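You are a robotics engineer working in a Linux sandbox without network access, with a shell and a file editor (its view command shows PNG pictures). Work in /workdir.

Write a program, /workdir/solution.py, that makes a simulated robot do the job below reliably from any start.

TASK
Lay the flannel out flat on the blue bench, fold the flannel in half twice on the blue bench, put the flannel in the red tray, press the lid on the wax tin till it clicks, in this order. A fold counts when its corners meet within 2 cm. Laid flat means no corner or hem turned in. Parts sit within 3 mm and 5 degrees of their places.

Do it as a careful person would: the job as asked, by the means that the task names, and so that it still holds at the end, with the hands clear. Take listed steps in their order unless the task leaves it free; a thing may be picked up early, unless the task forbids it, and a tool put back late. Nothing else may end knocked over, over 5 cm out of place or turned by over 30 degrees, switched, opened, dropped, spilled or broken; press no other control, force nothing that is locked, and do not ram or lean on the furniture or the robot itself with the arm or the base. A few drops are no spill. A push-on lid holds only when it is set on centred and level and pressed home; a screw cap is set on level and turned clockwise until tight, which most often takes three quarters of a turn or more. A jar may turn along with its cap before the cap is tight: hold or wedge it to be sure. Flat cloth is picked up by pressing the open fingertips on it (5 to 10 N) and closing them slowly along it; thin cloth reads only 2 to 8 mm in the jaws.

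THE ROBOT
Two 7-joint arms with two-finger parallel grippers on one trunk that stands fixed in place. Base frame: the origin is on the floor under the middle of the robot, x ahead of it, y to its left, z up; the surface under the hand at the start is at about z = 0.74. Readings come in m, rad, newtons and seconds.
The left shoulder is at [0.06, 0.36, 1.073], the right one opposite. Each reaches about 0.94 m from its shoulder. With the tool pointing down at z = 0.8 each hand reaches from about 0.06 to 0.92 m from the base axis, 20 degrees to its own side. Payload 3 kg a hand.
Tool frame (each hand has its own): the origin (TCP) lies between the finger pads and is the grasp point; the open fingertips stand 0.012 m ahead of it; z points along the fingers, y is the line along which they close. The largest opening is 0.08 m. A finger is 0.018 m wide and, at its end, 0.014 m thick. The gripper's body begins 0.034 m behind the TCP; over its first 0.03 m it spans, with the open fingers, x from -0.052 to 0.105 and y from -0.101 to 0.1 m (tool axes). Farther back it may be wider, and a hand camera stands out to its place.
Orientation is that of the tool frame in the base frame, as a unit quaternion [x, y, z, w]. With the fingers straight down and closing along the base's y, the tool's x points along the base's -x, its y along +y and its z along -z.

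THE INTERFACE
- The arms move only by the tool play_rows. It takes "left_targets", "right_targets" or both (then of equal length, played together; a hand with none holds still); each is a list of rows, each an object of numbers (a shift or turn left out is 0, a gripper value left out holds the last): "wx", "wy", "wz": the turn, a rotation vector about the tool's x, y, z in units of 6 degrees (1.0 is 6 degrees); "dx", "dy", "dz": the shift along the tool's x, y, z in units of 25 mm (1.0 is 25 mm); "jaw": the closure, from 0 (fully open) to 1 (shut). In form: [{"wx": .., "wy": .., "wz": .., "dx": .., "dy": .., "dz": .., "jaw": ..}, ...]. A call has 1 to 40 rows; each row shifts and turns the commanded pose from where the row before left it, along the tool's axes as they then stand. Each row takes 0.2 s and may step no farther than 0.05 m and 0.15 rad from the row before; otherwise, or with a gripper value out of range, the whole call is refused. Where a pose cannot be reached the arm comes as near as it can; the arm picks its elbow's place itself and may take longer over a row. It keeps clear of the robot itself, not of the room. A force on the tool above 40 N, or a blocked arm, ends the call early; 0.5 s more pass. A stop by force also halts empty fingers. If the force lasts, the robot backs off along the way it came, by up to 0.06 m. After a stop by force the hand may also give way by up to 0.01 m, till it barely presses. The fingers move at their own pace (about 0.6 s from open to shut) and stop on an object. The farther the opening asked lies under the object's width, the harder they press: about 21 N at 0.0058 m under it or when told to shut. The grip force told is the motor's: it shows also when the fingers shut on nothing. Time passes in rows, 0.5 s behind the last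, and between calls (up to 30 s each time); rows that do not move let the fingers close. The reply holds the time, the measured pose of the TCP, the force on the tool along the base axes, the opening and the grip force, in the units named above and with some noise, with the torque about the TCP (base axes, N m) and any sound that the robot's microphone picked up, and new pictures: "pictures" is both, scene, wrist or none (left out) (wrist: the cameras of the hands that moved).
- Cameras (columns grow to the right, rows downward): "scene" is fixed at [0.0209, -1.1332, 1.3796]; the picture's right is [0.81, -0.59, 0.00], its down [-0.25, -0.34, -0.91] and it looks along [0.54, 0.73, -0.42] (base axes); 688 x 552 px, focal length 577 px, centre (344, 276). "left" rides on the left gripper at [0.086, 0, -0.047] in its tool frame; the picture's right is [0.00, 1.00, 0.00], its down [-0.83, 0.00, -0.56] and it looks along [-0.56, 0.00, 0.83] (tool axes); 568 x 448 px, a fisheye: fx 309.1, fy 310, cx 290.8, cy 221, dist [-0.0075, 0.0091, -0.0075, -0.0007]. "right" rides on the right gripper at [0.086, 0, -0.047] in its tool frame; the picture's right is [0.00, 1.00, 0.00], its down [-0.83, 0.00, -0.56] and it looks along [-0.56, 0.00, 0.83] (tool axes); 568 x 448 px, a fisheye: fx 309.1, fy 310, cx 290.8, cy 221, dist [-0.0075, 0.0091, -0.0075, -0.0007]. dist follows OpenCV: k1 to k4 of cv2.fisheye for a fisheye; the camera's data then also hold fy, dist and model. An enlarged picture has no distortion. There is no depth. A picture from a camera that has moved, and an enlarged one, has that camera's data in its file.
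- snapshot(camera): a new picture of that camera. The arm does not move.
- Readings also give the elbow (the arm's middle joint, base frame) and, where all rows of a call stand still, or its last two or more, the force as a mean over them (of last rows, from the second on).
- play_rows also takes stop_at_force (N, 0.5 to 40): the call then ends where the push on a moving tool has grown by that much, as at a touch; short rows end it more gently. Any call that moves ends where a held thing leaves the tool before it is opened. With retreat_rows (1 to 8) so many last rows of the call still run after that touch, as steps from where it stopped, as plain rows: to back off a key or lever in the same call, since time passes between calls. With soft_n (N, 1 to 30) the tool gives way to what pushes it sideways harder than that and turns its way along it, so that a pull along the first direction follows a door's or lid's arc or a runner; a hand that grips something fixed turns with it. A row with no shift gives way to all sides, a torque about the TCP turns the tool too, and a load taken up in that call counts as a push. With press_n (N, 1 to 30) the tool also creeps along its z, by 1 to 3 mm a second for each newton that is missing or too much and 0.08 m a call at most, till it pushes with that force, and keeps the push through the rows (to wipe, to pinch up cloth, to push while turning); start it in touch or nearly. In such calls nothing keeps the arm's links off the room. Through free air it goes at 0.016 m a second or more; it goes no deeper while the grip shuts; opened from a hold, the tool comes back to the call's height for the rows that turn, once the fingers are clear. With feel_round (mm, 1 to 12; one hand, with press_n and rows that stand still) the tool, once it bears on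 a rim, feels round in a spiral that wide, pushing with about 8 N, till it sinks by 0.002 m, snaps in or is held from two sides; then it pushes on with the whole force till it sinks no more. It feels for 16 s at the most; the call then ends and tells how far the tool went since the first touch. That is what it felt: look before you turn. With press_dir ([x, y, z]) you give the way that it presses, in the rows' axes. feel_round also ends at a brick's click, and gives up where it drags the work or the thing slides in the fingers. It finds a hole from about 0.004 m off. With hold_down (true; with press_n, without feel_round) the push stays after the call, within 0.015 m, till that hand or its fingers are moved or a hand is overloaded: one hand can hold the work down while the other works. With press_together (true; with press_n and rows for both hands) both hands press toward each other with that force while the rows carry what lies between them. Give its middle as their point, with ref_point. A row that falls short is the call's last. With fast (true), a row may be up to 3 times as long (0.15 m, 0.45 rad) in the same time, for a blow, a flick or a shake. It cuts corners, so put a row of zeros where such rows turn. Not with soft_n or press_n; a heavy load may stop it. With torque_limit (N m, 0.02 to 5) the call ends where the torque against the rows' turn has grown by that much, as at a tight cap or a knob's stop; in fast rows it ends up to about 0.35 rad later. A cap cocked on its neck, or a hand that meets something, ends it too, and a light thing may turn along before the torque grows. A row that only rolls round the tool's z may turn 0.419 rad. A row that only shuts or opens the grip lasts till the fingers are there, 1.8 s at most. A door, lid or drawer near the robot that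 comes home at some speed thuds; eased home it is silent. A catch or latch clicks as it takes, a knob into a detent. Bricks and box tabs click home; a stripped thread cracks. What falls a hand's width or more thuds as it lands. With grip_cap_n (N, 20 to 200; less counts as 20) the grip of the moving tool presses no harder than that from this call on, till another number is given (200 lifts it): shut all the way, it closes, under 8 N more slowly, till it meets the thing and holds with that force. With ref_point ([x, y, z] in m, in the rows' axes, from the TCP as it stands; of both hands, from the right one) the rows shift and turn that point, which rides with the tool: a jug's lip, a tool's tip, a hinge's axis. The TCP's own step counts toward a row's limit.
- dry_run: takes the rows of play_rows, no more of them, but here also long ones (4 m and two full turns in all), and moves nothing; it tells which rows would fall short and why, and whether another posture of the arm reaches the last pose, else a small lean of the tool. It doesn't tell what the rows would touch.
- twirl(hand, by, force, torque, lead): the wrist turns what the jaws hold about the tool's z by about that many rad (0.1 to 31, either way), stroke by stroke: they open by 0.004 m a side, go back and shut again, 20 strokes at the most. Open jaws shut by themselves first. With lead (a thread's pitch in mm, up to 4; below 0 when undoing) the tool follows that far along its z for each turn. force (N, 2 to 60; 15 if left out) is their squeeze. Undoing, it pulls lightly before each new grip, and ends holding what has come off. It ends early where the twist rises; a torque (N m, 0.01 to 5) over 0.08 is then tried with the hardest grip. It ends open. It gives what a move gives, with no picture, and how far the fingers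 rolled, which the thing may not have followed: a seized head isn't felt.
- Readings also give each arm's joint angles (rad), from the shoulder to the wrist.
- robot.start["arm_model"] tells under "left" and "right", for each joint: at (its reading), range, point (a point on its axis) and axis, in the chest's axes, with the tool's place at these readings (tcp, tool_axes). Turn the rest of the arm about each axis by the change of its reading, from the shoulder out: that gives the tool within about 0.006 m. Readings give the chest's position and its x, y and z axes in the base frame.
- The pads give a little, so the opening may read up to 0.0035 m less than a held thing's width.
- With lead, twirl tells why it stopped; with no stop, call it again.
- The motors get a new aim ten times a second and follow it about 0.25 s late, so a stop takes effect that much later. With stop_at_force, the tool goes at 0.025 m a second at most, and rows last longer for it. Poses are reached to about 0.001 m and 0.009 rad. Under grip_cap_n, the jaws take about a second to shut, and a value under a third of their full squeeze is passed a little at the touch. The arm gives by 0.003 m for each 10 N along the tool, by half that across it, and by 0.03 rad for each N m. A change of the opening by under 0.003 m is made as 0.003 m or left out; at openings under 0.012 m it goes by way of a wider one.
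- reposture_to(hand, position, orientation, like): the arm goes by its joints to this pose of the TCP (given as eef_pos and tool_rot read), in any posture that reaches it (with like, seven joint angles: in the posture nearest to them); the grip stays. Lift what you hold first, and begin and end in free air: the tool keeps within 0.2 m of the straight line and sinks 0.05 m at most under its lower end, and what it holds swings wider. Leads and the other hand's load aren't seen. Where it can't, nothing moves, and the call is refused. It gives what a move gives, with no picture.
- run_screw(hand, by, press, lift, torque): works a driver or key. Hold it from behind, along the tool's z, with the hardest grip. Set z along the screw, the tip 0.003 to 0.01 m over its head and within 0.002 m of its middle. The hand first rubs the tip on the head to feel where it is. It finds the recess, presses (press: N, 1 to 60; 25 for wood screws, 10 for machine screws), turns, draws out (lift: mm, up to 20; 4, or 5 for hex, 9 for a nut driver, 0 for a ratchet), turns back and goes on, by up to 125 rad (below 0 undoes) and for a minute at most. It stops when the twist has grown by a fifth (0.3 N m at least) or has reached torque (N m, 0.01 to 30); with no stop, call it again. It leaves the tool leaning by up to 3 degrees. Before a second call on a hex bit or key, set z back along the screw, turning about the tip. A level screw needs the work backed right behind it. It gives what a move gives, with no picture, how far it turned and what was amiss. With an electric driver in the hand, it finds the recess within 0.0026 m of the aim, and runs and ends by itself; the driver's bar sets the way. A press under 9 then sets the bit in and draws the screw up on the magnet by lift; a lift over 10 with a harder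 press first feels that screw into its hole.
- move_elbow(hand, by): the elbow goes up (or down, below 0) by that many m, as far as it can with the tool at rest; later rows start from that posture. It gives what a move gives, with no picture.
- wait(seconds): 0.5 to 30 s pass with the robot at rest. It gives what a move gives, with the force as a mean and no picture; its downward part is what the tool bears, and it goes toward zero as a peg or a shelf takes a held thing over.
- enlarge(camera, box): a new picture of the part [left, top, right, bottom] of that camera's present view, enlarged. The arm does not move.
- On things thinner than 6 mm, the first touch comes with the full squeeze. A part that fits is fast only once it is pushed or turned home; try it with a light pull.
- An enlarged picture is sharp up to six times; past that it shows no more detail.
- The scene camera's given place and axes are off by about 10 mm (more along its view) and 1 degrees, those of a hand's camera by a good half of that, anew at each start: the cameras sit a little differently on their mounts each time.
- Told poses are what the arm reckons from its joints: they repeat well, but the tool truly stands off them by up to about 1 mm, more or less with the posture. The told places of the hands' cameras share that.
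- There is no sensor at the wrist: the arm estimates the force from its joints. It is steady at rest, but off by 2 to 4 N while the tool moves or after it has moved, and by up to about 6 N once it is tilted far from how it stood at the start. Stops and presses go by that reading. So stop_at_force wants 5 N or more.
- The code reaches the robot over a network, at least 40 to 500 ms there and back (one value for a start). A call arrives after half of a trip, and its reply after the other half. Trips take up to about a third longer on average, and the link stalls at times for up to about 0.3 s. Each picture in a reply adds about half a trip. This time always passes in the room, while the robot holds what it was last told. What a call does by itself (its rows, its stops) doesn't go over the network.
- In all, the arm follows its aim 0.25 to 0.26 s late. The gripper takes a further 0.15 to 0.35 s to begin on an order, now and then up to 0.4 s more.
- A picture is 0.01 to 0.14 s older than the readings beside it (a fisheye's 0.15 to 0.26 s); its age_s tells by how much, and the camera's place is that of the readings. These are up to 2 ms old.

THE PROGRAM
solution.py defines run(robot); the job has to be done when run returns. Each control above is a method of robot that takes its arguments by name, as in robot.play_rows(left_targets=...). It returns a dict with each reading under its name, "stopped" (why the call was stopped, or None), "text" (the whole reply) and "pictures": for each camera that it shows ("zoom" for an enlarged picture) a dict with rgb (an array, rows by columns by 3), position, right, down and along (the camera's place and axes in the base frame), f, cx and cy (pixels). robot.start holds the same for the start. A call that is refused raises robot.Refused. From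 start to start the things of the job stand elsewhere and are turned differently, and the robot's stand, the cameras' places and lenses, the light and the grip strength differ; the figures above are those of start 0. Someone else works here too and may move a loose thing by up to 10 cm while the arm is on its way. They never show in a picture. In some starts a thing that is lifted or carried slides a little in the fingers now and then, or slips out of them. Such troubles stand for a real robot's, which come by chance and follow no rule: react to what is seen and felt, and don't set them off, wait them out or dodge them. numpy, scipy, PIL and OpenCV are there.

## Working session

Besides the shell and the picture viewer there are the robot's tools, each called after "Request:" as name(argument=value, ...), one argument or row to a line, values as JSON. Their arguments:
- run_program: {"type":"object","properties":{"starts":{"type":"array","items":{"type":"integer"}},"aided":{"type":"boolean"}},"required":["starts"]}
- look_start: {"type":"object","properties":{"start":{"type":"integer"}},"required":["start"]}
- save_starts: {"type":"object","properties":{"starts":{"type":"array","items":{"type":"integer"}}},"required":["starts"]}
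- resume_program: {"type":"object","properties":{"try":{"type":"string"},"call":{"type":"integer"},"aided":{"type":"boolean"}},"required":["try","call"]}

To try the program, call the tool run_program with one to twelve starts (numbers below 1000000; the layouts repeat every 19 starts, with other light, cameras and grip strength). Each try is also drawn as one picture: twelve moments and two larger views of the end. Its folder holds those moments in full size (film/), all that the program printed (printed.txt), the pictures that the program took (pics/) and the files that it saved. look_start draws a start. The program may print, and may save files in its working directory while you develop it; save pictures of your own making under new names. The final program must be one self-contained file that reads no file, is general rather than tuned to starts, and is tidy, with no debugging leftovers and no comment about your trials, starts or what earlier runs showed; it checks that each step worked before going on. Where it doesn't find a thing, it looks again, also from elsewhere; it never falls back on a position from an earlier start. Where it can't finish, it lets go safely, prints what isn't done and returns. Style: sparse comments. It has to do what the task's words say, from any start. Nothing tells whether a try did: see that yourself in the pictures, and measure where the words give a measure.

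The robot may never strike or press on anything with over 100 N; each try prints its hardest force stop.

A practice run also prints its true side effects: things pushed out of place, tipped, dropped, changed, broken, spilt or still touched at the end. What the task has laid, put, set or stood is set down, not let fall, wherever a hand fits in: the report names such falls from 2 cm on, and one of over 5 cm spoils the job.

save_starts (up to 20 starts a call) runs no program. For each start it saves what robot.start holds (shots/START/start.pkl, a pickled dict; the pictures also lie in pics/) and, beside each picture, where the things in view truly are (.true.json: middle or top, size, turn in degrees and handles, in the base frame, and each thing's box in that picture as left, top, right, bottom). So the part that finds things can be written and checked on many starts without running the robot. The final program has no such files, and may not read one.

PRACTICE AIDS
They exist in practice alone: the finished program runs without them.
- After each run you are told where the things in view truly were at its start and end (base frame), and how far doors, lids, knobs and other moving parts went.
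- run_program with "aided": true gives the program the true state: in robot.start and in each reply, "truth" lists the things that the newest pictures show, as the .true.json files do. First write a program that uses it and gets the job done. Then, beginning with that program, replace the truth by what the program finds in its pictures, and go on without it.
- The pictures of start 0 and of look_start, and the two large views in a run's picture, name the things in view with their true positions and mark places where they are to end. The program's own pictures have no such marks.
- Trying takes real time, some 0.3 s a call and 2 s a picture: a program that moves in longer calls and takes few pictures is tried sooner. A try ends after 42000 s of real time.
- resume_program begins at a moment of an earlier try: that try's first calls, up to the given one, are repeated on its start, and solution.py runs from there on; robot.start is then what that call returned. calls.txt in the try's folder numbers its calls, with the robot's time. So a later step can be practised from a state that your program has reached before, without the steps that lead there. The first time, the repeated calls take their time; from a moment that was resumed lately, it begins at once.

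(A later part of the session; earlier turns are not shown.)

```bash
cd /workdir; cat src/d_plan.py src/f_lid.py src/g_run.py
```

```text
# ---------------------------------------------------------------- planning

# A grasp is a spot and the direction along which the fingers close. It lies this far from an edge
# that runs beside the fingers, and this far from one that the outer finger stands on.
BESIDE, BEYOND = 0.012, PINCH / 2 + 0.0105
# A corner that is pinched may stay turned in, so the fingers keep this much farther off.
SPARED = 0.03
# A corner that falls this far short of its place is turned in.
BLUNT = 0.0135


class Bench:
    """What is known of the bench: its near edge and where the tray, the tin and the lid stand."""

    grid = Grid([0.2, -0.78], [1.02, 0.52], 0.002)

    def __init__(self, edge):
        self.edge = edge
        self.tray = self.tin = self.lid = None

    def update(self, views):
        """Takes in new views; forgets the tray's place where they speak against it."""
        right_side = Grid([self.edge, -0.75], [0.92, 0.15], 0.002)
        for name, spot, height, least in (('lid', spot_lid, LID_HEIGHT, 0.06), ('tin', spot_tin, TIN_HEIGHT, 0.2)):
            place, score = max((spot(v, right_side, BENCH + height) for v in views), key=lambda found: found[1])
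            if score > least:
                setattr(self, name, place)
        self.update_tray(views)
        if self.tray:
            self.map_room()

    def update_tray(self, views):
        grid = Grid([self.edge, -0.3], [1.0, 0.6], 0.002)
        evidence = tray_evidence(views, grid)
        middle, turn, share = find_tray(evidence, grid)
        self.tray and log('TRAYFIT %.3f' % (share - evidence[self.to_tray(grid.xy) < 0].mean()))  # DBG
        if share > 0.85:
            self.tray = middle, turn
        elif self.tray and share > evidence[self.to_tray(grid.xy) < 0].mean() + 0.07:
            self.tray = None

    def map_room(self):
        """Maps the room for cloth on the bench, and for fingers, which also fit into the tray."""
        to_tray = self.to_tray(self.grid.xy)
        small = [norm(self.grid.xy - p) - LID_RADIUS for p in (self.tin, self.lid) if p is not None]
        self.room = np.minimum.reduce([to_tray] + small)
        self.finger_room = np.minimum.reduce([np.abs(to_tray + 0.007) - 0.007, self.grid.xy[..., 0] - self.edge + 0.005] + small)

    def to_tray(self, xy):
        middle, turn = self.tray
        d = np.abs((xy - middle) @ heading(np.array([turn, turn + 90])).T) - TRAY_SIZE / 2
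        return norm(np.maximum(d, 0)) + np.minimum(d.max(-1), 0)

    def fingers_fit(self, p):
        tips = p[:2] + np.outer(np.linspace(-1, 1, 5), (PINCH / 2 + 0.008) * heading(p[3] + 90))
        return self.grid.read(self.finger_room, tips).min() > 0.014

    def in_reach(self, poses):
        """Whether the hands get there, and keep off the wall behind the bench."""
        return all(p[0] < self.edge + BENCH_DEPTH - 0.13 and spare_reach(h, p[:2], p[2], leaning(h, p)[4]) > 0
                   for h, p in poses.items())

    def free_line(self, hand):
        """The start and the end of a long free strip for one hand to draw the flannel along and two to take it up from."""
        middles = Grid([self.edge + 0.08, -0.3], [self.edge + 0.36, 0.1], 0.02).xy.reshape(-1, 1, 1, 1, 2)
        along = np.outer([0.26, 0.32, 0.38, 0.44], np.linspace(-0.5, 0.5, 9))[..., None]
        spots = (middles + along * heading(np.arange(0, 360, 10))[:, None, None]).reshape(-1, 9, 2)
        start, end, near, far = (spots[:, k] for k in (0, -1, 1, -2))
        room = np.minimum(self.grid.read(self.room, spots), spots[..., 0] - self.edge).min(1)
        later = np.max([np.min([spare_reach('left', a, TOUCH), spare_reach('right', b, TOUCH), arm_gap(a, b) - 0.13], 0)
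                        for a, b in ((near, far), (far, near))], 0)
        above = np.max([spare_reach(hand, start, HANG, lean) for lean in (-30, 0, 30)], 0)
        spare = np.min([spare_reach(hand, end, TOUCH), above, later, self.edge + BENCH_DEPTH - 0.13 - spots[..., 0].max(1)], 0)
        astray = norm(spots[:, 4] - [self.edge + 0.2, -0.1])
        best = np.argmax(8 * norm(end - start) + ease(room - 0.04, 0.025) + ease(spare, 0.02) - 3 * astray)
        return start[best], end[best]

    def sites(self, pair, size, turns, way, then, lead, run_up, low):
        """Where to let go of a piece that is dragged along way * heading(turn), as pairs, the best first.

        size is the piece's length and width, lead how far it reaches ahead of the hands; then are
        the spots (behind the hands, to their left) that the left and the right hand are likely to
        pinch next, and low is the stretch about the end of their way along which the fingers are low.
        """
        length, width = size
        middles = Grid([self.edge, -0.45], [min(0.84, self.edge + BENCH_DEPTH - 0.14), 0.12], 0.006).xy.reshape(-1, 2)
        across = np.linspace(-width / 2, width / 2, 10)
        piece = np.array([(u, v) for u in np.linspace(lead - length, lead, 10) for v in across])
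        trail = np.array([(lead - length - u, v) for u in np.arange(0.025, run_up + 0.01, 0.025) for v in across])
        fingers = []
        for hand, yaw in zip(HANDS, pair.yaws):
            outward = SIDE[hand] * (pair.span + pair.slack() * np.array([0, 1])) / 2
            fingers += [(u, v) + t * heading(yaw + 90) for u in np.linspace(*low, 6) for v in outward for t in (-0.031, 0, 0.031)]
        found = []
        for turn in turns:
            axes = np.array([way * heading(turn), heading(turn + 90)])
            last = np.outer([1, -1], (pair.span + pair.slack()) / 2 * axes[1])
            spare, later = (np.min([spare_reach(h, middles + p, TOUCH) for h, p in zip(HANDS, spots)], 0)
                            for spots in (last, np.array(then) * [-1, 1] @ axes))
            for hand in HANDS:
                start = middles - (length + 0.05) * axes[0] + SIDE[hand] * pair.span / 2 * axes[1]
                later = np.minimum(later, np.max([spare_reach(hand, start, TOUCH + length, lean) for lean in (-30, 0, 30)], 0))
            ok = np.flatnonzero(spare > 0.002)
            spots = middles[ok, None] + np.array(fingers) @ axes
            ok = ok[np.minimum(self.grid.read(self.room, spots), spots[..., 0] - self.edge + 0.02).min(1) > 0.013]
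            if not len(ok):
                continue
            spots = middles[ok, None] + piece @ axes
            room = np.minimum(self.grid.read(self.room, spots), spots[..., 0] - self.edge - 0.008)
            swept = self.grid.read(self.room, middles[ok, None] + trail @ axes).min(1)
            score = (ease(room.min(1), 0.012) + np.minimum(room, 0).sum(1) / 0.05 + 0.5 * ease(swept, 0.012)
                     + 0.3 * ease(spare[ok], 0.015) + 0.3 * ease(later[ok], 0.015)
                     - 0.004 * abs(turn) - 1.5 * spots[..., 0].min(1) - 0.8 * np.abs(middles[ok, 1]))
            k = np.argmax(score)
            found.append((score[k], pair.but(middle=middles[ok[k]], turn=turn)))
            found[-1][1].__class__.told = {**getattr(Pair, 'told', {}), turn: (score[k], middles[ok[k]], turn, way, pair.span, 'room', room[k].min(), swept[k], 'spare', spare[ok[k]], later[ok[k]])}  # DBG
        [log('SITE', *[a if isinstance(a, str) else np.round(a, 3) for a in Pair.told[p.turn]]) for _, p in sorted(found, key=lambda site: -site[0])[:1]]  # DBG
        return [site for _, site in sorted(found, key=lambda site: -site[0])]

    def fitting(self, cloth, *grasps):
        """The pair that takes two grasps, if the arms can."""
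        poses = sorted((pose(spot, TOUCH, bearing(closing) - 90) for spot, closing in grasps), key=lambda p: -p[1])
        if not all(cloth.under(p) > 0.004 and self.fingers_fit(p) for p in poses):
            return None
        for order in (poses, poses[::-1]):
            pair = Pair.of(*order)
            # Each camera points away from the other hand, or at the robot.
            pair.yaws = wrap(pair.yaws + [70, -70], 180) - [70, -70]
            if (all(spare_reach(h, p[:2], TOUCH) > 0.001 for h, p in zip(HANDS, order))
                    and pair.clear() and pair.but(span=pair.span - 0.8 * pair.slack()).clear()):
                return pair
        return None


def ease(margin, scale):
    """Rises with a margin and levels off at 0 once there is plenty of it."""
    x = margin / scale
    return np.where(x > 0, -np.exp(-np.abs(x)), x - 1)


def corner_grasps(tip, way):
    """The grasps at a corner that close along and across the hem that runs the given way."""
    hem, side = tip.arms[way], tip.arms[-way]
    start = tip.point + hem * SPARED
    return (start + hem * BEYOND + side * BESIDE, hem), (start + hem * BESIDE + side * BEYOND, side)


def edge_grasps(cloth, index):
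    """The grasps at a point of the outline that close along and across it."""
    point, along = (a[index % len(a)] for a in (cloth.line, cloth.along))
    inward = heading(bearing(along) + 90)
    return (point + inward * BESIDE, along), (point + inward * BEYOND, inward)


def whole_hem_holds(cloth):
    """Holds at two clean corners with a hem between them, as (merit, grasp, other grasp)."""
    corners = [tip for tip in cloth.tips if tip.square]
    for tip, end, way in product(corners, corners, (-1, 1)):
        run, length = cloth.hem(tip, way), (end.index - tip.index) * way % len(cloth.line)
        if length < run + 15 and abs(length / 1000 - CLOTH) < 0.03:
            merit = 1.0 - 200 * (tip.wavy + end.wavy) + min(run, 330) / 1000
            for (i, a), (j, b) in product(enumerate(corner_grasps(tip, way)), enumerate(corner_grasps(end, -way))):
                yield merit - (0.4 if i != j else 0.1 * (1 - i)), a, b


def hem_holds(cloth):
    """Holds on a straight stretch of the outline that runs from a tip; a clean corner is best."""
    for tip, way in product(cloth.tips, (-1, 1)):
        for length in range(min(cloth.hem(tip, way), 330) - 45, 170, -10):
            stretch = cloth.line[(tip.index + way * np.arange(20, length + 20)) % len(cloth.line)]
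            if tip.square:
                first, merit = corner_grasps(tip, way), min(cloth.hem(tip, -way), 100) / 2000
            elif to_segment(stretch, stretch[0], stretch[-1]).max() < 0.008:
                first, merit = (edge_grasps(cloth, tip.index + way * 55)[0], edge_grasps(cloth, tip.index + way * 40)[1]), -0.08
            else:
                continue
            for a, b, bonus in zip(first, edge_grasps(cloth, tip.index + way * length), (0, 0.03)):
                yield merit + bonus + length / 1000, a, b


def rim_grasps(cloth):
    """Grasps just inside the outline, as (merit, grasp); those at corners are best."""
    ends = [(t.index, 0.095 if t.square else 0.02) for t in cloth.tips] + [(k, 0) for k in range(0, len(cloth.line), 40)]
    inside = cloth.grid.xy[::2, ::2][cloth.depth[::2, ::2] > 0.009]
    corners = np.array([t.point for t in cloth.tips if t.square]).reshape(-1, 2)
    for k, bonus in ends:
        near = inside[norm(inside - cloth.line[k]) < 0.075]
        for closing in heading(np.arange(0, 180, 30)):
            tips = near[:, None] + np.outer([-1, 1], (PINCH / 2 + 0.003) * closing)
            spared = (norm(tips[:, :, None] - corners) > SPARED + 0.008).all((1, 2))
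            fit = near[spared & (cloth.grid.read(cloth.depth, tips).min(1) > 0.009)]
            if len(fit):
                away = norm(fit - cloth.line[k])
                yield bonus - away.min(), (fit[away.argmin()], closing)


def rim_holds(cloth):
    """Holds well apart on the rim; on a wide footprint, both on one side of it."""
    grasps = list(rim_grasps(cloth))
    for i, (merit, a) in enumerate(grasps):
        for other, b in grasps[:i]:
            apart = norm(a[0] - b[0])
            if 0.13 < apart < 0.36:
                athwart = max(cloth.grid.read(cloth.depth, (a[0] + b[0]) / 2) - 0.04, 0) * (cloth.area > 0.62 * CLOTH ** 2)
                yield 0.3 * min(apart, 0.28) + merit + other - 3 * athwart, a, b


def folded(cloth, folds):
    """The footprint's corners, a long side first, if it is that of the flannel laid flat and folded so many times."""
    corners, stray = cloth.quad()
    sides = norm(np.roll(corners, -1, 0) - corners)
    first = int(sides[1::2].sum() > sides[::2].sum())
    corners, sides = np.roll(corners, -first, 0), np.roll(sides, -first)
    blunt = max(norm(cloth.line - c).min() for c in corners)
    off = sides - CLOTH * np.tile([(1, 1), (1, 0.5), (0.5, 0.5)][folds], 2)
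    skew = abs(norm(corners[0] - corners[2]) - norm(corners[1] - corners[3]))
    log('SHAPE', folds, 'off', off, 'stray %.4f blunt %.4f skew %.4f area %.3f' % (stray, blunt, skew, cloth.area / CLOTH ** 2), corners.round(3).tolist())  # DBG
    fine = -0.016 < off.min() and off.max() < 0.012 and stray < 0.0115 and skew < 0.025 and blunt < BLUNT
    return corners if fine else None


def corner_fault(cloth, corners):
    """How far the worst corner is turned in, going by its own hems and by the whole outline."""
    faults = [(cloth.curl(c)[0] + norm(cloth.line - c).min()) / 2 for c in corners]
    log('CORNERS', np.array(faults), np.array([cloth.curl(c)[1] for c in corners]))  # DBG
    return max(faults)


def turned_corner(cloth):
    """Where a corner belongs that is turned in a little, on a flannel that else lies flat."""
    corners, stray = cloth.quad()
    blunt = np.array([norm(cloth.line - c).min() for c in corners])
    square = np.abs(norm(np.roll(corners, -1, 0) - corners) - CLOTH).max() < 0.025
    if square and stray < 0.025 and BLUNT < blunt.max() < 0.03:
        return corners[blunt.argmax()]


# ---------------------------------------------------------------- the lid

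class Lid:
    HAND = 'right'
    GRIP = BENCH + 0.0145
    CARRY = GRIP + TIN_HEIGHT + 0.018
    SEATED = GRIP + TIN_HEIGHT - 0.0075

    def __init__(self, cell):
        self.cell, self.arms, self.bench = cell, cell.arms, cell.bench
        self.yaw = 0.0

    def over(self, xy, z, **options):
        return self.arms.move({self.HAND: pose(xy, z, self.yaw)}, **options)

    def view(self, xy, z):
        return self.cell.views(self.over(xy, z, rest=2, pictures='wrist'))[0]

    def height(self):
        return self.arms.place(self.HAND)[2]

    def holding(self):
        return abs(self.arms.width(self.HAND) - 2 * LID_RADIUS) < 0.005

    def park(self):
        self.arms.move(*self.cell.route(Pair([0.42, -0.05], 0, 0.7, [0, 0]), 1.0), opening=0.08)

    def locate(self, name, find, z):
        """A thing's middle, from two opposite views, in which the camera's errors cancel."""
        near = getattr(self.bench, name)
        for _ in range(3 if near is not None else 0):
            easy, found = easy_yaw(self.HAND, near), []
            for self.yaw in sorted((easy - 90, easy + 90), key=lambda yaw: abs(yaw - self.yaw)):
                found.append(find(self.view(near, z + 0.09), near, z))
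            seen = [circle[:2] for circle in found if circle is not None]
            if not seen:
                break
            before, near = near, np.mean(seen, 0)
            log('FOUND', name, seen, near, {k: o['centre'] for k, o in self.arms.truth.items() if 'wax' in k})  # DBG
            if len(seen) == 2 and norm(seen[0] - seen[1]) < 0.012 and norm(near - before) < 0.02:
                setattr(self.bench, name, near)
                return near
        setattr(self.bench, name, None)
        self.cell.find_things()
        self.park()
        raise Mishap(f'the {name} is not to be seen')

    def in_hand(self, view):
        """The lid's ring in the tool's axes, as (x, y, radius), or None."""
        tcp = self.arms.place(self.HAND)
        circle = find_lid(view, tcp[:2], tcp[2] - self.GRIP + BENCH + LID_HEIGHT, 0.035)
        if circle is not None:
            return np.r_[self.arms.rotation(self.HAND).inv().apply([*(circle[:2] - tcp[:2]), 0])[:2], circle[2]]

    def pick_up(self, lid, tin):
        """Grips the lid; returns how it lies in the fingers."""
        easy = easy_yaw(self.HAND, (lid + tin) / 2)
        self.yaw = easy + wrap(bearing(lid - tin) - easy, 180)
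        circle = find_lid(self.view(lid, BENCH + 0.07), lid, BENCH + LID_HEIGHT)
        if circle is None or norm(circle[:2] - lid) > 0.007:
            raise Mishap('the lid has moved')
        self.over(lid, self.GRIP + 0.018)
        if self.over(lid, self.GRIP, stop_at_force=9)['stopped']:
            raise Mishap('something is in the way of the fingers')
        self.arms.jaws([self.HAND], 0, grip_cap_n=35)
        ring = self.in_hand(self.view(lid, self.GRIP + 0.002))
        if not self.holding() or ring is None or norm(ring[:2]) > 0.008:
            raise Mishap('the grip on the lid is off')
        return ring

    def check_grip(self, view, ring):
        now = self.in_hand(view) if self.holding() else None
        log('INHAND', ring, now)  # DBG
        if now is None or norm(now[:2] - ring[:2]) > 0.0012 or abs(now[2] - ring[2]) > 0.0004:
            raise Mishap('the lid has slipped')

    def set_on(self, lid, tin, ring):
        self.over(lid, self.CARRY)
        view = self.view(tin + 0.06 * heading(self.yaw), self.CARRY)
        self.check_grip(view, ring)
        circle = find_tin(view, tin, BENCH + TIN_HEIGHT)
        if circle is None or norm(circle[:2] - tin) > 0.008:
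            raise Mishap('the tin has moved')
        self.check_grip(self.view(tin, self.CARRY - 0.008), ring)
        self.over(tin, self.SEATED, step=0.003, stop_at_force=6)
        self.arms.stay([self.HAND], 4, press_n=7)
        if self.holding() and self.height() > self.SEATED + 0.002:
            self.arms.stay([self.HAND], 6, press_n=8, feel_round=3)
        if not self.holding() or self.height() > self.SEATED + 0.002:
            raise Mishap('the lid does not go on')

    def press_home(self):
        """Presses till it clicks: first in the grip, then with the shut fingers on its middle."""
        arms, hands = self.arms, [self.HAND]
        middle = arms.place(self.HAND)[:2]
        for force in (18, 30):
            if not arms.clicked:
                arms.stay(hands, 6, press_n=force)
        arms.jaws(hands, 0.075)
        self.over(middle, self.CARRY)
        if not arms.clicked:
            arms.jaws(hands, 0)
            self.over(middle, self.SEATED + 0.008, stop_at_force=9)
            arms.stay(hands, 8, press_n=30)
            if not arms.clicked:
                arms.play({self.HAND: [dict(dz=0.04)] * 8})
            self.over(middle, self.CARRY)
            arms.jaws(hands, 0.08)

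    def let_go(self):
        """Puts the lid back where it lay, if it is still held."""
        if self.arms.width(self.HAND) < 0.07:
            if self.holding():
                self.over(self.arms.place(self.HAND), self.CARRY + 0.01 if self.height() > self.GRIP + 0.01 else self.height())
                self.over(self.bench.lid, self.height())
                self.over(self.bench.lid, self.GRIP, stop_at_force=6)
            self.arms.jaws([self.HAND], 0.08)
        self.over(self.arms.place(self.HAND), max(self.height(), HOVER))

    def undone(self):
        return STEPS[-1:]

    def do(self):
        self.park()
        for _ in range(8):
            try:
                tin = self.locate('tin', find_tin, BENCH + TIN_HEIGHT)
                lid = self.locate('lid', find_lid, BENCH + LID_HEIGHT)
                ring = self.pick_up(lid, tin)
                self.arms.clicked = False
                self.set_on(lid, tin, ring)
                break
            except Mishap as mishap:
                log('MISHAP', mishap)  # DBG
                trouble = mishap
                self.let_go()
        else:
            raise GiveUp(trouble)
        self.press_home()
        top = BENCH + TIN_HEIGHT + 0.003
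        if find_lid(self.view(tin, top + 0.09), tin, top) is None or not self.arms.clicked:
            raise GiveUp('the lid has not clicked home')
        log('LID DONE', {k: (o['centre'], o['tilt']) for k, o in self.arms.truth.items() if 'wax' in k})  # DBG
        self.park()


def run(robot):
    cell = Cell(robot)
    job = None
    try:
        cell.begin()
        for kind in (Flannel, Lid):
            job = kind(cell)
            job.do()
    except (GiveUp, Mishap) as trouble:
        print(f'Stopped: {trouble}. Not done: {", ".join(job.undone() if job else STEPS)}.')
        with suppress(GiveUp, Mishap):
            if job:
                job.let_go()
            cell.arms.move(*cell.route(cell.arms.pair(), LOOK))
    else:
        print('The flannel lies folded in the tray and the lid has clicked home.')
```

```bash
cd /workdir; sed -n 1,300p src/e_job.py
```

```text
# ---------------------------------------------------------------- looking round

class Cell:
    """The robot at its bench: moves the empty hands about and keeps track of what stands where."""

    def __init__(self, robot):
        self.arms = Arms(robot)
        self.mounts = dict.fromkeys(HANDS)
        self.bench = None
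        self.spot = np.array([0.55, -0.11])

    def views(self, reply):
        return [View(reply['pictures'][h], h, self.mounts[h]) for h in HANDS if h in reply['pictures']]

    def route(self, pair, z):
        """The empty hands' way to a pair, by way of a wider span where they would meet."""
        now, height = self.arms.pair(), self.arms.height()
        path, safe = [], max(height, HOVER)
        if min(self.arms.place(h)[2] for h in HANDS) < HOVER - 0.01:
            path.append(now.at(safe))
        direct = now.sweep(pair, safe, z)
        if min(body_gap(*poses.values()) for poses in direct) > min(0.02, pair.gap() - 0.001):
            return path + direct
        first, second = (p.but(span=max(p.span, 0.27)) for p in (now, pair))
        return path + now.sweep(first, safe, safe) + first.sweep(second, safe, z) + second.sweep(pair, z, z)

    def look(self, pair, z=LOOK, opening=PINCH):
        for tries_left in (2, 1, 0):
            reply = self.arms.move(*self.route(pair, z), rest=1, opening=opening, pictures='wrist')
            if not (reply['stopped'] and tries_left):
                break
            self.arms.part()
        return self.views(reply if reply['pictures'] else self.arms.stay(HANDS, 1, pictures='wrist'))

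    def begin(self):
        views = self.views(self.arms.state)
        views += self.look(Pair([0.40, -0.1], 0, 0.56, [0, 0]), 1.12)
        views += self.look(Pair(self.spot, 0, 0.3, [-90, 90]))
        self.mounts = calibrate(views)
        self.bench = Bench(near_edge(views[2:4], views[4:]))
        self.bench.update(views[2:])
        self.find_things()
        log('BENCH', self.bench.edge, self.bench.tray, self.bench.tin, self.bench.lid)  # DBG
        pickle.dump((self.mounts, BENCH, self.bench.edge, self.bench.tray, self.bench.tin, self.bench.lid), open('cal.pkl', 'wb'))  # DBG

    def find_things(self):
        bench = self.bench
        for x, y in ((0.40, -0.1), (0.55, -0.15), (0.45, 0.0), (0.5, -0.25)):
            if all(thing is not None for thing in (bench.tray, bench.tin, bench.lid)):
                return
            bench.update(self.look(Pair([x, y], 0, 0.6, [0, 0]), 1.14))
        if bench.tray is None:
            raise GiveUp('the tray is not to be seen')

    def survey(self, thickness=0.002):
        """The flannel as it lies, seen whole from above."""
        for shift in ((0, 0), (0, 0), (0, 0.15), (0, -0.3), (-0.12, 0.15), (0.2, 0)):
            self.spot = np.clip(self.spot + shift, [0.4, -0.3], [0.62, 0.25])
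            views = self.look(Pair(self.spot, 0, 0.3, [-90, 90]))
            self.bench.update(views)
            if self.bench.tray is None:
                self.find_things()
            cloth = Cloth(views, BENCH + thickness)
            if cloth.area > 0.003:
                self.spot = cloth.middle
                if cloth.whole:
                    self.arms.elbows_out()
                    return cloth
        raise GiveUp('the flannel is not to be seen whole')


# ---------------------------------------------------------------- the flannel

LOOSE, FLAT, HALF, QUARTER, STOWED = range(-1, 4)
RIM, HEM, WHOLE_HEM = range(3)
STEPS = ('laying the flannel flat', 'the first fold', 'the second fold', 'putting it in the tray', 'pressing the lid on')
ROUNDS = 40
# Where the hands pull the hanging flannel taut.
LEVEL, SPREAD_HEIGHT = dict(middle=[0.55, -0.1], turn=0), TOUCH + 0.37
# The jaws' openings for taking up a middle line and a crease.
FOLD_PINCH, SWEEP = 0.037, 0.046
# How far the fingers keep from a crease and from a stack of hems.
CREASE, STACK = 0.0055, 0.02


class Flannel:
    def __init__(self, cell):
        self.cell, self.arms, self.bench = cell, cell.arms, cell.bench
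        self.stage = LOOSE
        self.last_hold = self.last_line = self.crease = self.hem_hand = None
        self.may_repeat = self.stuck = self.wiped = self.pinched = self.lifted = False
        self.doubled = self.crumpled = self.curled = 0
        self.missed = []
        self.one_layer = self.alarm = None

    # Handling

    def press(self, hands, force):
        """Presses the fingertips down till they sink no farther."""
        arms = self.arms
        for _ in range(6):
            before = {h: arms.place(h)[2] for h in hands}
            arms.stay(hands, 3, press_n=force)
            if all(z - arms.place(h)[2] < 0.0006 and arms.force(h)[2] > 0.4 * force for h, z in before.items()):
                break

    def touch_down(self, poses, force):
        self.arms.move(poses, step=0.005, stop_at_force=9)
        self.press(poses, force)

    def reach_down(self, pair, hands, force):
        """From above a pair's place, sets the fingertips on the cloth."""
        reply = self.arms.move(*({h: pair.at(TOUCH + z)[h] for h in hands} for z in (0.04, 0.02, 0.012)))
        if not reply['stopped']:
            self.touch_down({h: pair.at(TOUCH)[h] for h in hands}, force)
        if reply['stopped'] or max(self.arms.place(h)[2] for h in hands) > TOUCH + 0.018:
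            self.missed += [pair.at(0)[h][:2] for h in hands]
            raise Mishap('something is in the way of the fingers')

    def hover(self, pair, cloth, opening):
        views = self.cell.look(pair, HOVER, opening)
        # A tall heap can look moved from close by, so the same lie is not doubted twice.
        doubted = self.alarm is not None and norm(cloth.middle - self.alarm) < 0.003
        if not (doubted or cloth.still_there(views, 0.018 if self.stage == LOOSE else 0.007)):
            self.alarm = cloth.middle
            raise Mishap('the flannel has moved')

    def narrowed(self, pair):
        """The pair drawn in by as much as its pinches will take up."""
        return pair.but(span=pair.span - min(pair.slack(), max(pair.gap() - 0.014, 0)))

    def approach(self, pair):
        return self.cell.route(pair, HOVER) + [pair.at(TOUCH), self.narrowed(pair).at(TOUCH)]

    def pinch(self, pair, cloth, hands=HANDS, force=7, opening=PINCH):
        """Presses the open fingertips on the cloth and closes them along it."""
        arms, spots = self.arms, pair.at(0)
        self.hover(pair, cloth, opening)
        self.reach_down(pair, hands, force)
        self.pinched = True
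        if len(hands) == 2:
            pair = self.narrowed(pair)
            arms.slide(pair.at(0), force)
        arms.stay(HANDS, 1, pictures='wrist')  # DBG
        for _ in range(3):
            if min(arms.force(h)[2] for h in hands) < force / 2:
                self.press(hands, force)
            steps = int(max(map(arms.width, hands)) / 0.007)
            rows = {h: [dict(jaw=closure(o * (o > 0.016))) for o in np.linspace(arms.width(h), 0, steps + 2)[1:]] for h in hands}
            if not arms.play(rows, grip_cap_n=20)['stopped']:
                break
        min(map(arms.width, hands)) < 0.002 and arms.stay(HANDS, 1, pictures='wrist')  # DBG
        arms.move({h: pair.at(TOUCH + 0.025)[h] for h in hands})
        empty = [h for h in hands if h not in self.holding()]
        if empty:
            self.missed += [spots[h][:2] for h in empty]
            raise Mishap('a pinch has missed')
        return pair

    def pinch_layers(self, pair, cloth):
        """One hand lifts the crease, which raises an arch in both open hems; the other takes that arch."""
        arms = self.arms
        first, second = sorted(HANDS, key=lambda h: -pair.at(0)[h][:2] @ self.crease)

        def heights(*z):
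            return {h: pair.at(TOUCH + z)[h] for h, z in zip((first, second), z)}

        self.hem_hand = second
        self.pinch(pair, cloth, [first], 8)
        log('FIRST', arms.width(first), self.one_layer)  # DBG
        arms.move(heights(0.04, 0.015))
        arms.move(heights(0.055, 0.015), step=0.02)
        arms.stay(HANDS, 1, pictures='wrist')  # DBG
        arms.play({second: [dict(jaw=closure(o)) for o in (0.038, 0.031, 0.024, 0.017, 0.0105, 0.0105, 0.0105)]}, grip_cap_n=200)
        # Pressing down with the jaws not quite shut seats the outer layer on the inner one.
        arms.move(heights(0.012, 0.01), step=0.02)
        arms.move(heights(0.003, 0.003), step=0.005, stop_at_force=9)
        self.press([second], 6)
        arms.jaws([second], 0, grip_cap_n=20)
        self.carry(heights(0.06, 0.06))
        log('LAYERS', first, arms.width(first), arms.width(second), self.one_layer)  # DBG
        if arms.width(second) < 1.3 * self.one_layer:
            raise Mishap('the lower layer has stayed behind')

    def holding(self):
        return [h for h in HANDS if 0.0012 < self.arms.width(h) < 0.03]

    def carry(self, *path, **options):
        reply = self.arms.move(*path, **options)
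        self.lifted |= max(p[2] for p in path[-1].values()) > TOUCH + 0.07
        if not set(path[0]) <= set(self.holding()):
            raise Mishap('a hand has lost the flannel')
        if reply['stopped'] and 'stop_at_force' not in options:
            raise Mishap(reply['stopped'])
        return reply

    def tighten(self, pair, z):
        """Widens the span till the cloth is taut; returns the pair at which it just is."""
        self.carry(pair.but(span=0.45).at(z), step=0.005, stop_at_force=6)
        left, right = (self.arms.force(h)[:2] @ heading(pair.turn + 90) for h in HANDS)
        pull = max(right - left, 0) / 2
        log('TAUT', self.arms.pair().span, pull, 'was', pair.span)  # DBG
        return pair.but(span=max(self.arms.pair().span - 0.003 - min(pull / 700, 0.02), pair.span - 0.004))

    def track(self, end, way, profile):
        """(pair, z) on the way to a pair's place; the profile lists (distance to go, height)."""
        return [(end.but(middle=end.middle - way * heading(end.turn) * d), TOUCH + z) for d, z in profile]

    def to_edge(self, end):
        """How far back from a pair's place both hands are off the bench."""
        return (end.middle[0] - self.bench.edge + abs(heading(end.turn)[1]) * end.span / 2) / heading(end.turn)[0]

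    def path(self, pair, z, track):
        return pair.sweep(track[0][0], z, track[0][1]) + [p.at(z) for p, z in track[1:]]

    def lay(self, track, step):
        """Drags the hanging cloth down along a track."""
        self.carry(*self.path(self.arms.pair(), self.arms.height(), track[:1]), rest=3)
        self.stage > LOOSE and self.arms.stay(HANDS, 1, pictures='wrist')  # DBG
        self.carry(*(p.at(z) for p, z in track[1:]), step=step)
        self.stage > LOOSE and self.arms.stay(HANDS, 1, pictures='wrist')  # DBG

    def leave_crease(self, ahead, tip_over):
        """Opens the leading fingers alone; tipping the crease over with the others evens the layers out."""
        arms = self.arms
        arms.jaws_beside(HANDS, 0.03, -ahead)
        start = {h: arms.pose(h) for h in HANDS}
        if tip_over:
            arms.move(*({h: p + np.r_[d * ahead, z, 0, 0] for h, p in start.items()} for d, z in ((0.012, 0), (0.022, -0.008))),
                      step=0.006, stop_at_force=12)
        arms.move({h: arms.pose(h) + [0, 0, 0.06, 0, 0] for h in HANDS})

    def smooth_out(self, pair):
        """Lets go with the fingertips pressed down and slides them on, which draws the pinched ridges flat."""
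        self.arms.jaws(HANDS, 0.013)
        self.touch_down(self.arms.pair().at(TOUCH), 7)
        self.arms.jaws(HANDS, PINCH + 0.01)
        self.arms.slide(pair.at(0), 7)

    def lay_aside(self):
        """Lets the flannel hang from one hand and draws it out to a strip on a free part of the bench."""
        arms = self.arms
        hand = max(self.holding(), key=lambda h: arms.place(h)[0])
        free = HANDS[hand == 'left']
        start, end = self.bench.free_line(hand)
        log('STRIP', hand, start, end)  # DBG
        self.cell.spot, self.last_hold, self.last_line = (start + end) / 2, None, None
        yaw, aside = easy_yaw(hand, self.cell.spot), np.array([0.36, 0.52 * SIDE[free]])
        arms.jaws([free], PINCH)
        for _ in range(3):
            arms.move({free: arms.above(free, HOVER + 0.05)}, {free: pose(aside, LOOK, easy_yaw(free, aside))})
            arms.move({hand: arms.above(hand, HANG - 0.1)}, {hand: pose(start, HANG, yaw)}, rest=2)
            if norm(arms.place(hand)[:2] - start) < 0.06:
                arms.move({hand: pose(end + 0.02 * unit(start - end), TOUCH + 0.04, yaw)}, {hand: pose(end, TOUCH + 0.015, yaw)}, step=0.035)
            if not self.holding() or arms.place(hand)[2] < TOUCH + 0.045:
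                return
            arms.part()
        if arms.place(hand)[0] < self.bench.edge + 0.08:
            raise GiveUp('the arms are blocked')

    def let_go(self):
        """Sets down what the hands still hold."""
        arms = self.arms
        if self.holding() and self.lifted:
            self.lay_aside()
        high = [h for h in self.holding() if arms.place(h)[2] > TOUCH + 0.02]
        if high:
            arms.move({h: np.r_[arms.place(h)[:2], TOUCH + 0.012, arms.pose(h)[3], 0] for h in high}, stop_at_force=12)
        if min(map(arms.width, HANDS)) < PINCH - 0.005:
            arms.jaws(HANDS, PINCH)

    # Spreading

    def fresh(self, spot):
        return all(norm(spot - miss) > 0.018 for miss in self.missed[-6:])

    def holds(self, cloth):
        """Holds as (kind, whether it was held last, grasp, other grasp), the best first."""
        found = [(merit - 1, RIM, a, b) for merit, a, b in rim_holds(cloth)]
        if cloth.area > 0.25 * CLOTH ** 2:
            found += [(merit, HEM, a, b) for merit, a, b in hem_holds(cloth)]
            found += [(merit, WHOLE_HEM, a, b) for merit, a, b in whole_hem_holds(cloth)]
        ranked = []
        for merit, kind, a, b in found:
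            # The edge that was held last may be a fold; hems run from the point that hung lowest.
            away = 0.2
            if self.last_line is not None:
                first, second = self.last_line
                away = max(abs(cross(grasp[0] - first, unit(second - first))) for grasp in (a, b))
            again = away < 0.06
            repeat = self.may_repeat and kind == WHOLE_HEM and cloth.area > 0.88 * CLOTH ** 2
            if self.fresh(a[0]) and self.fresh(b[0]) and (repeat or not again):
                ranked.append((merit - 0.25 * again + 0.4 * away * (kind != WHOLE_HEM), kind, again, a, b))
        return [hold[1:] for hold in sorted(ranked, key=lambda hold: -hold[0])]

    def lifting(self, pair):
        return [pair.at(TOUCH + 0.06), pair.at(TOUCH + 0.12)] + pair.sweep(pair.but(**LEVEL), TOUCH + 0.12, SPREAD_HEIGHT)
```

```bash
cd /workdir; sed -n 300,600p src/e_job.py
```

```text
    def choose_hold(self, cloth):
        """The best pair to pinch with that the arms can take, its kind and whether it was held last."""
        tried = []
        for kind, again, a, b in self.holds(cloth):
            pair = self.bench.fitting(cloth, a, b)
            if pair is None or len(tried) > 12 or any(pair.like(other) for other in tried):
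                continue
            if self.arms.can(*self.approach(pair), *self.lifting(self.narrowed(pair))):
                log('HOLD', ('rim', 'hem', 'whole')[kind], 'again' * bool(again), a, b, pair.turn, pair.span, pair.yaws)  # DBG
                return pair, kind, again
            tried.append(pair)
        return None, None, False

    def shake_out(self, cloth):
        """Lifts the flannel with one hand, so that it falls open, and lays it down anew."""
        grasps = [grasp for _, grasp in sorted(rim_grasps(cloth), key=lambda found: -found[0]) if self.fresh(grasp[0])]
        for spot, closing in grasps:
            for hand in sorted(HANDS, key=lambda h: -spare_reach(h, spot, TOUCH)):
                yaws = [wrap(bearing(closing) - 90 + 70 * SIDE[h], 180) - 70 * SIDE[h] if h == hand else -90 * SIDE[h] for h in HANDS]
                pair = Pair(spot - [0, SIDE[hand] * 0.14], 0, 0.28, yaws)
                if spare_reach(hand, spot, TOUCH) > 0 and self.bench.fingers_fit(pair.at(0)[hand]) and pair.clear():
                    self.draw(cloth, pair)  # DBG
                    log('HOLD shake', hand)  # DBG
                    self.pinch(pair, cloth, [hand])
                    self.stuck, self.lifted = False, True
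                    return self.let_go()
        raise GiveUp('the flannel is out of reach')

    def wipe(self, cloth, corner):
        """Holds the flannel down with one hand and wipes a corner outward with the other, if the arms can."""
        arms, out = self.arms, unit(corner - cloth.middle)
        wiper, holder = HANDS if out[1] > 0 else HANDS[::-1]
        first, last = (Pair.of(*(pose(corner - out * (back if h == wiper else 0.26), 0, 0) for h in HANDS)).but(yaws=[-90, 90])
                       for back in (0.07, -0.005))
        if not (self.bench.in_reach(last.at(TOUCH)) and self.bench.grid.read(self.bench.room, corner) > 0.025
                and arms.can(*self.cell.route(first, HOVER), first.at(TOUCH), last.at(TOUCH))):
            return False
        self.draw(cloth, first)  # DBG
        log('HOLD wipe', corner)  # DBG
        self.wiped = True
        self.hover(first, cloth, 0.0)
        self.reach_down(first, HANDS, 7)
        arms.stay([holder], 4, press_n=16, hold_down=True)
        arms.slide({wiper: last.at(0)[wiper]}, 7)
        arms.move({wiper: last.at(TOUCH + 0.03)[wiper]})
        return True

    def spreading_track(self, end, way, over_edge):
        """Draws the hanging cloth over the bench's edge, or else lets it touch down with the longest run-up."""
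        across = abs(np.sin(np.radians(end.yaws))).min()
        last = 0.02 + (GATHER + 0.01) * across
        landing = [(last + 0.02 - 0.028 * across, 0.035), (last, 0.008)]
        to_edge = self.to_edge(end)
        if over_edge:
            gap = to_edge + 0.05
            return self.track(end, way, [(gap, 0.37), (gap, 0.25), (gap, 0.14), (gap - 0.05, 0.12), (gap - 0.15, 0.075)] + landing)
        for run_up in np.arange(0.48 if way < 0 else min(0.44, to_edge + 0.01), 0.2, -0.01):
            track = self.track(end, way, [(run_up, 0.325), (0.3 * run_up + 0.7 * last, 0.125)] + landing)
            if self.bench.in_reach(track[0][0].at(track[0][1])):
                break
        return track

    def spread(self, cloth):
        """Lifts the flannel with both hands, pulls it taut and lays it out behind them."""
        pair, kind, again = (None, None, False) if self.stuck else self.choose_hold(cloth)
        if pair is None:
            return self.shake_out(cloth)
        self.draw(cloth, pair)  # DBG
        # A hem is laid down with the same face up, or it would be turned over.
        way = 1 if kind == RIM else -int(np.sign((cloth.middle - pair.middle) @ heading(pair.turn)))
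        over_edge = way > 0 and (kind != RIM or cloth.area > 0.62 * CLOTH ** 2)
        pair = self.pinch(pair, cloth)
        self.carry(*self.lifting(pair))
        level = self.tighten(pair.but(**LEVEL), SPREAD_HEIGHT)
        lead = BESIDE + GATHER * abs(np.sin(np.radians(pair.yaws))).min()
        trailing = [(CLOTH - lead - BESIDE, s * 0.13) for s in (1, -1)]
        for end in (site for span in np.arange(level.span, 0.12, -0.04) for site in self.bench.sites(
                level.but(span=span), (CLOTH, CLOTH), [0, 4, -4, 8, -8, 13, -13, 19, -19], way, trailing, lead, 0.12, (-0.05, 0))):
            track = self.spreading_track(end, way, over_edge)
            if self.arms.can(*self.path(level, SPREAD_HEIGHT, track)):
                break
        else:
            raise Mishap('no room to spread the flannel')
        log('LAY way', way, 'edge' * bool(over_edge), end.middle, end.turn, 'from', track[0][0].middle)  # DBG
        self.lay(track, 0.03)
        if kind == RIM:
            self.arms.jaws(HANDS, PINCH)
        else:
            self.smooth_out(end.but(span=end.span + end.slack() + 0.006))
        self.cell.spot = end.middle - way * heading(end.turn) * 0.15
        self.last_hold, self.last_line = kind, [self.arms.place(h)[:2] for h in HANDS]
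        self.may_repeat = kind == WHOLE_HEM and not again
        self.missed, self.wiped = [], False

    # Folding

    def folding_track(self, end):
        """Drawn over the bench's edge, the layers stay taut and their corners come on last."""
        edge = self.to_edge(end)
        return self.track(end, 1, [(edge + 0.04, 0.2), (edge + 0.04, 0.125), (edge + 0.035, 0.06), (edge, 0.04),
                                   (edge - 0.05, 0.022), (edge - 0.1, 0.013), (0, 0.013)])

    def middle_holds(self, cloth, corners):
        """Pairs on a middle line of the piece, the best first."""
        middles = (corners + np.roll(corners, -1, 0)) / 2
        found = []
        for k in range(4) if self.stage == FLAT else (0, 2):
            ends = middles[k], middles[k - 2]
            inward = unit(ends[1] - ends[0])
            inside = [CREASE if self.stage == HALF and way @ self.crease < 0 else BESIDE for way in (inward, -inward)]
            pair = Pair.of(pose(ends[0] + inside[0] * inward, 0, 0), pose(ends[1] - inside[1] * inward, 0, 0)).but(yaws=[-90, 90])
            if abs(pair.turn) < 105 and self.bench.in_reach(pair.at(TOUCH)) and all(map(self.bench.fingers_fit, pair.at(0).values())):
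                # This corner will lie on top in the end, where nothing keeps a curl down.
                top = corners[norm(corners - ends[0] + CLOTH / 2 * heading(pair.turn)).argmin()]
                curl = sum(cloth.curl(top)) if self.stage == FLAT else 0
                found.append((max(curl, 0.008) + 3e-5 * abs(pair.turn + 10), pair))
        return [pair for _, pair in sorted(found, key=lambda hold: hold[0])]

    def plan_fold(self, cloth, corners):
        """The pair that takes the piece's middle line and the track along which it is laid down."""
        half = CLOTH / 2
        for pair in self.middle_holds(cloth, corners):
            if self.stage == FLAT:
                width, splays, then = CLOTH, (0,), [(0, 0), (half - 2 * BESIDE, 0)]
            else:
                width, splays, then = half, (9, 12), [(0, s * pair.span / 2) for s in (1, -1)]
            sites = self.bench.sites(pair, (half, width), [0, 4, -4], 1, then, 0.02, 0.4, (-0.15, 0.03))
            for self.arms.splay, end in product(splays, sites):
                track = self.folding_track(end)
                if self.arms.can(*self.approach(pair), pair.at(TOUCH + 0.2), *self.path(pair, TOUCH + 0.2, track)):
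                    return pair, track
        self.arms.splay = 0
        return None, None

    def fold(self, cloth, corners):
        """Lifts the piece by its middle line, so that both halves hang together, and lays it down."""
        pair, track = self.plan_fold(cloth, corners)
        if pair is None:
            self.stage = LOOSE
            return self.spread(cloth)
        self.draw(cloth, pair)  # DBG
        log('HOLD fold', self.stage, pair.middle, pair.turn, 'to', track[-1][0].middle, track[-1][0].turn)  # DBG
        if self.stage == FLAT:
            self.pinch(pair, cloth, HANDS, 8, FOLD_PINCH)
            self.one_layer = max(map(self.arms.width, HANDS))
        else:
            self.pinch_layers(pair, cloth)
        self.carry(pair.at(TOUCH + 0.2), step=0.035)
        self.lay(track, 0.02)
        end = track[-1][0]
        self.crease = heading(end.turn)
        self.leave_crease(self.crease, self.stage == FLAT)
        self.cell.spot = end.middle - self.crease * CLOTH / 4
        self.last_hold, self.last_line = None, [p[:2] for p in end.at(0).values()]

    # Stowing

    def tray_track(self, pair, shift):
        """Drawn over the tray's near rim, the layers stay taut; the fingers stop short of its far wall."""
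        middle, turn = self.bench.tray
        end = pair.but(middle=middle + (0.168 - TRAY_SIZE / 2) * heading(turn) + shift * heading(turn + 90), turn=turn)
        return self.track(end, 1, [(0.203, 0.19), (0.203, 0.15), (0.168, 0.14), (0.128, 0.105), (0.088, 0.06),
                                   (0.048, 0.04), (0.018, 0.022), (0, 0.017)])

    def plan_stow(self, corners):
        """The pair at both ends of the last crease, and the shift along the tray's rim that the arms can follow."""
        sides = np.roll(corners, -1, 0) - corners
        k = np.argmax(heading(bearing(sides) - 90) @ self.crease)
        turn = wrap(bearing(sides[k]) - 90)
        middle = corners[k] + sides[k] / 2 - CREASE * heading(turn) - SIDE[self.hem_hand] * (STACK - 0.009) / 2 * unit(sides[k])
        pair = Pair(middle, turn, norm(sides[k]) - STACK - 0.009, [-90, 90])
        for shift, self.arms.splay in product((0, -0.014) if all(map(self.bench.fingers_fit, pair.at(0).values())) else (), (6, 9, 12, 15)):
            track = self.tray_track(pair, shift)
            if self.arms.can(*self.approach(pair), pair.at(TOUCH + 0.19), *self.path(pair, TOUCH + 0.19, track)):
                return pair, shift
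        raise GiveUp('the tray is out of reach')

    def take_crease(self, pair, cloth):
        """One finger of each hand holds the packet down while the other sweeps its last crease up."""
        arms, back = self.arms, -heading(pair.turn)
        self.hover(pair, cloth, SWEEP)
        self.reach_down(pair, HANDS, 5)
        self.pinched = True
        arms.jaws_beside(HANDS, 0.018, back, 0.004)
        arms.stay(HANDS, 1, pictures='wrist')  # DBG
        arms.move({h: arms.pose(h) + [0, 0, 0.008, 0, 0] for h in HANDS})
        arms.jaws(HANDS, 0.0105)
        arms.jaws(HANDS, 0, grip_cap_n=20)
        pair = pair.but(middle=arms.pair().middle)
        lift = [(0.003, 0.03), (0.03, 0.09), (0.08, 0.14), (0.1, 0.19)]
        self.carry(*(pair.but(middle=pair.middle + d * back).at(TOUCH + z) for d, z in lift), step=0.03)
        log('CREASE', arms.width('left'), arms.width('right'), self.one_layer)  # DBG

    def stow(self, cloth, corners):
        arms, bench = self.arms, self.bench
        bench.tray = None
        self.cell.find_things()
        pair, shift = self.plan_stow(corners)
        self.draw(cloth, pair)  # DBG
        log('HOLD stow', pair.middle, pair.turn, shift, arms.splay)  # DBG
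        self.take_crease(pair, cloth)
        for _ in range(3):
            tray, track = bench.tray, self.tray_track(pair, shift)
            reply = self.carry(*self.path(arms.pair(), arms.height(), track[:1]), rest=3, pictures='wrist')
            bench.update_tray(self.cell.views(reply))
            if bench.tray is None or norm(bench.tray[0] - tray[0]) < 0.015:
                break
        if bench.tray is None:
            raise Mishap('the tray has moved')
        self.carry(*(p.at(z) for p, z in track[1:]), step=0.02)
        arms.stay(HANDS, 1, pictures='wrist')  # DBG
        self.leave_crease(heading(tray[1]), True)
        self.cell.spot = tray[0]

    def assess(self, cloth):
        """How far the flannel has come, and its corners."""
        in_tray = self.bench.to_tray(cloth.line).max() < -0.003
        for stage in sorted({FLAT, max(self.stage, FLAT), self.stage + 1}, reverse=True):
            corners = folded(cloth, min(stage, QUARTER))
            if corners is None or in_tray != (stage == STOWED) or corners[:, 0].min() < self.bench.edge - 0.003:
                continue
            # A corner that stands up may keep its curl however often the flannel is laid anew.
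            if stage == FLAT and corner_fault(cloth, corners) > 0.0078 + 0.0008 * self.curled:
                self.curled += 1
                break
            return stage, corners
        return LOOSE, None

    def step(self, cloth, corners):
        if self.stage == QUARTER:
            self.stow(cloth, corners)
        elif self.stage > LOOSE:
            self.fold(cloth, corners)
        else:
            corner = None if self.wiped else turned_corner(cloth)
            if corner is None or not self.wipe(cloth, corner):
                self.spread(cloth)

    def take_stock(self, cloth):
        """Sets the stage, and notes when the layers cling together so that they have to be shaken apart."""
        self.stage, corners = self.assess(cloth)
        small = self.stage == LOOSE and cloth.area < 0.56 * CLOTH ** 2
        self.doubled = (self.doubled + (self.last_hold in (HEM, WHOLE_HEM))) * small
        self.crumpled = (self.crumpled + 1) * small
        if self.doubled > 2 or self.crumpled > 7:
            self.stuck, self.doubled, self.crumpled = True, 0, 0
        self.last_hold, self.pinched, self.lifted = None, False, False
        return corners

    def undone(self):
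        return STEPS[self.stage + 1:]

    def do(self):
        for _ in range(ROUNDS):
            self.arms.splay = 0
            cloth = self.cell.survey(0.002 * max(1, self.stage + 2))
            corners = self.take_stock(cloth)
            log('STAGE', self.stage, 'call', self.arms.count, 'area %.2f' % (cloth.area / CLOTH ** 2))  # DBG
            if self.stage == STOWED:
                self.draw(cloth)  # DBG
                return
            try:
                self.step(cloth, corners)
            except Mishap as mishap:
                log('MISHAP', mishap)  # DBG
                # The outline does not show whether the layers have shifted.
                if self.pinched:
                    self.stage = LOOSE
                self.let_go()
        cloth = self.cell.survey(); self.draw(cloth); folded(cloth, 0)  # DBG
        raise GiveUp('the flannel would not come right')

    def draw(self, cloth, pair=None):  # DBG
        self.drawn = getattr(self, 'drawn', 0) + 1  # DBG
        g = Grid([0.25, -0.48 + 0.17 * (self.stage == STOWED)], [0.9, 0.25 + 0.17 * (self.stage == STOWED)], 0.0013)  # DBG
        v = cloth.views[0]  # DBG
        im = g.warp(v, cloth.z, v.rgb)[0][..., ::-1].copy()  # DBG
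        at = lambda p: tuple(int(round(a)) for a in g.cell(p))  # DBG
        [cv2.circle(im, at(p), 0, (0, 0, 0)) for p in cloth.line[::4]]  # DBG
        [cv2.putText(im, '%d' % t.angle, at(t.point), 0, 0.45, (0, 255, 0) if t.square else (255, 255, 255)) for t in cloth.tips]  # DBG
        [cv2.line(im, *map(at, fingertips(p)), (0, 0, 255) if h == 'right' else (255, 0, 0), 2) for h, p in (pair.at(0).items() if pair else [])]  # DBG
        [cv2.drawMarker(im, at(np.array(p)), (255, 0, 255), cv2.MARKER_CROSS, 7) for p in self.arms.truth.get('flannel', {}).get('own_corners', [])]  # DBG
        cv2.imwrite('d%02d_%03d.png' % (self.drawn, self.arms.count), im)  # DBG
        log('STATE', self.drawn, 'call', self.arms.count, 'area %.2f' % (cloth.area / CLOTH ** 2), [(round(t.angle), round(t.blunt * 1e3, 1), round(t.wavy * 1e3, 2), t.square and (cloth.hem(t, -1), cloth.hem(t, 1))) for t in cloth.tips])  # DBG
```

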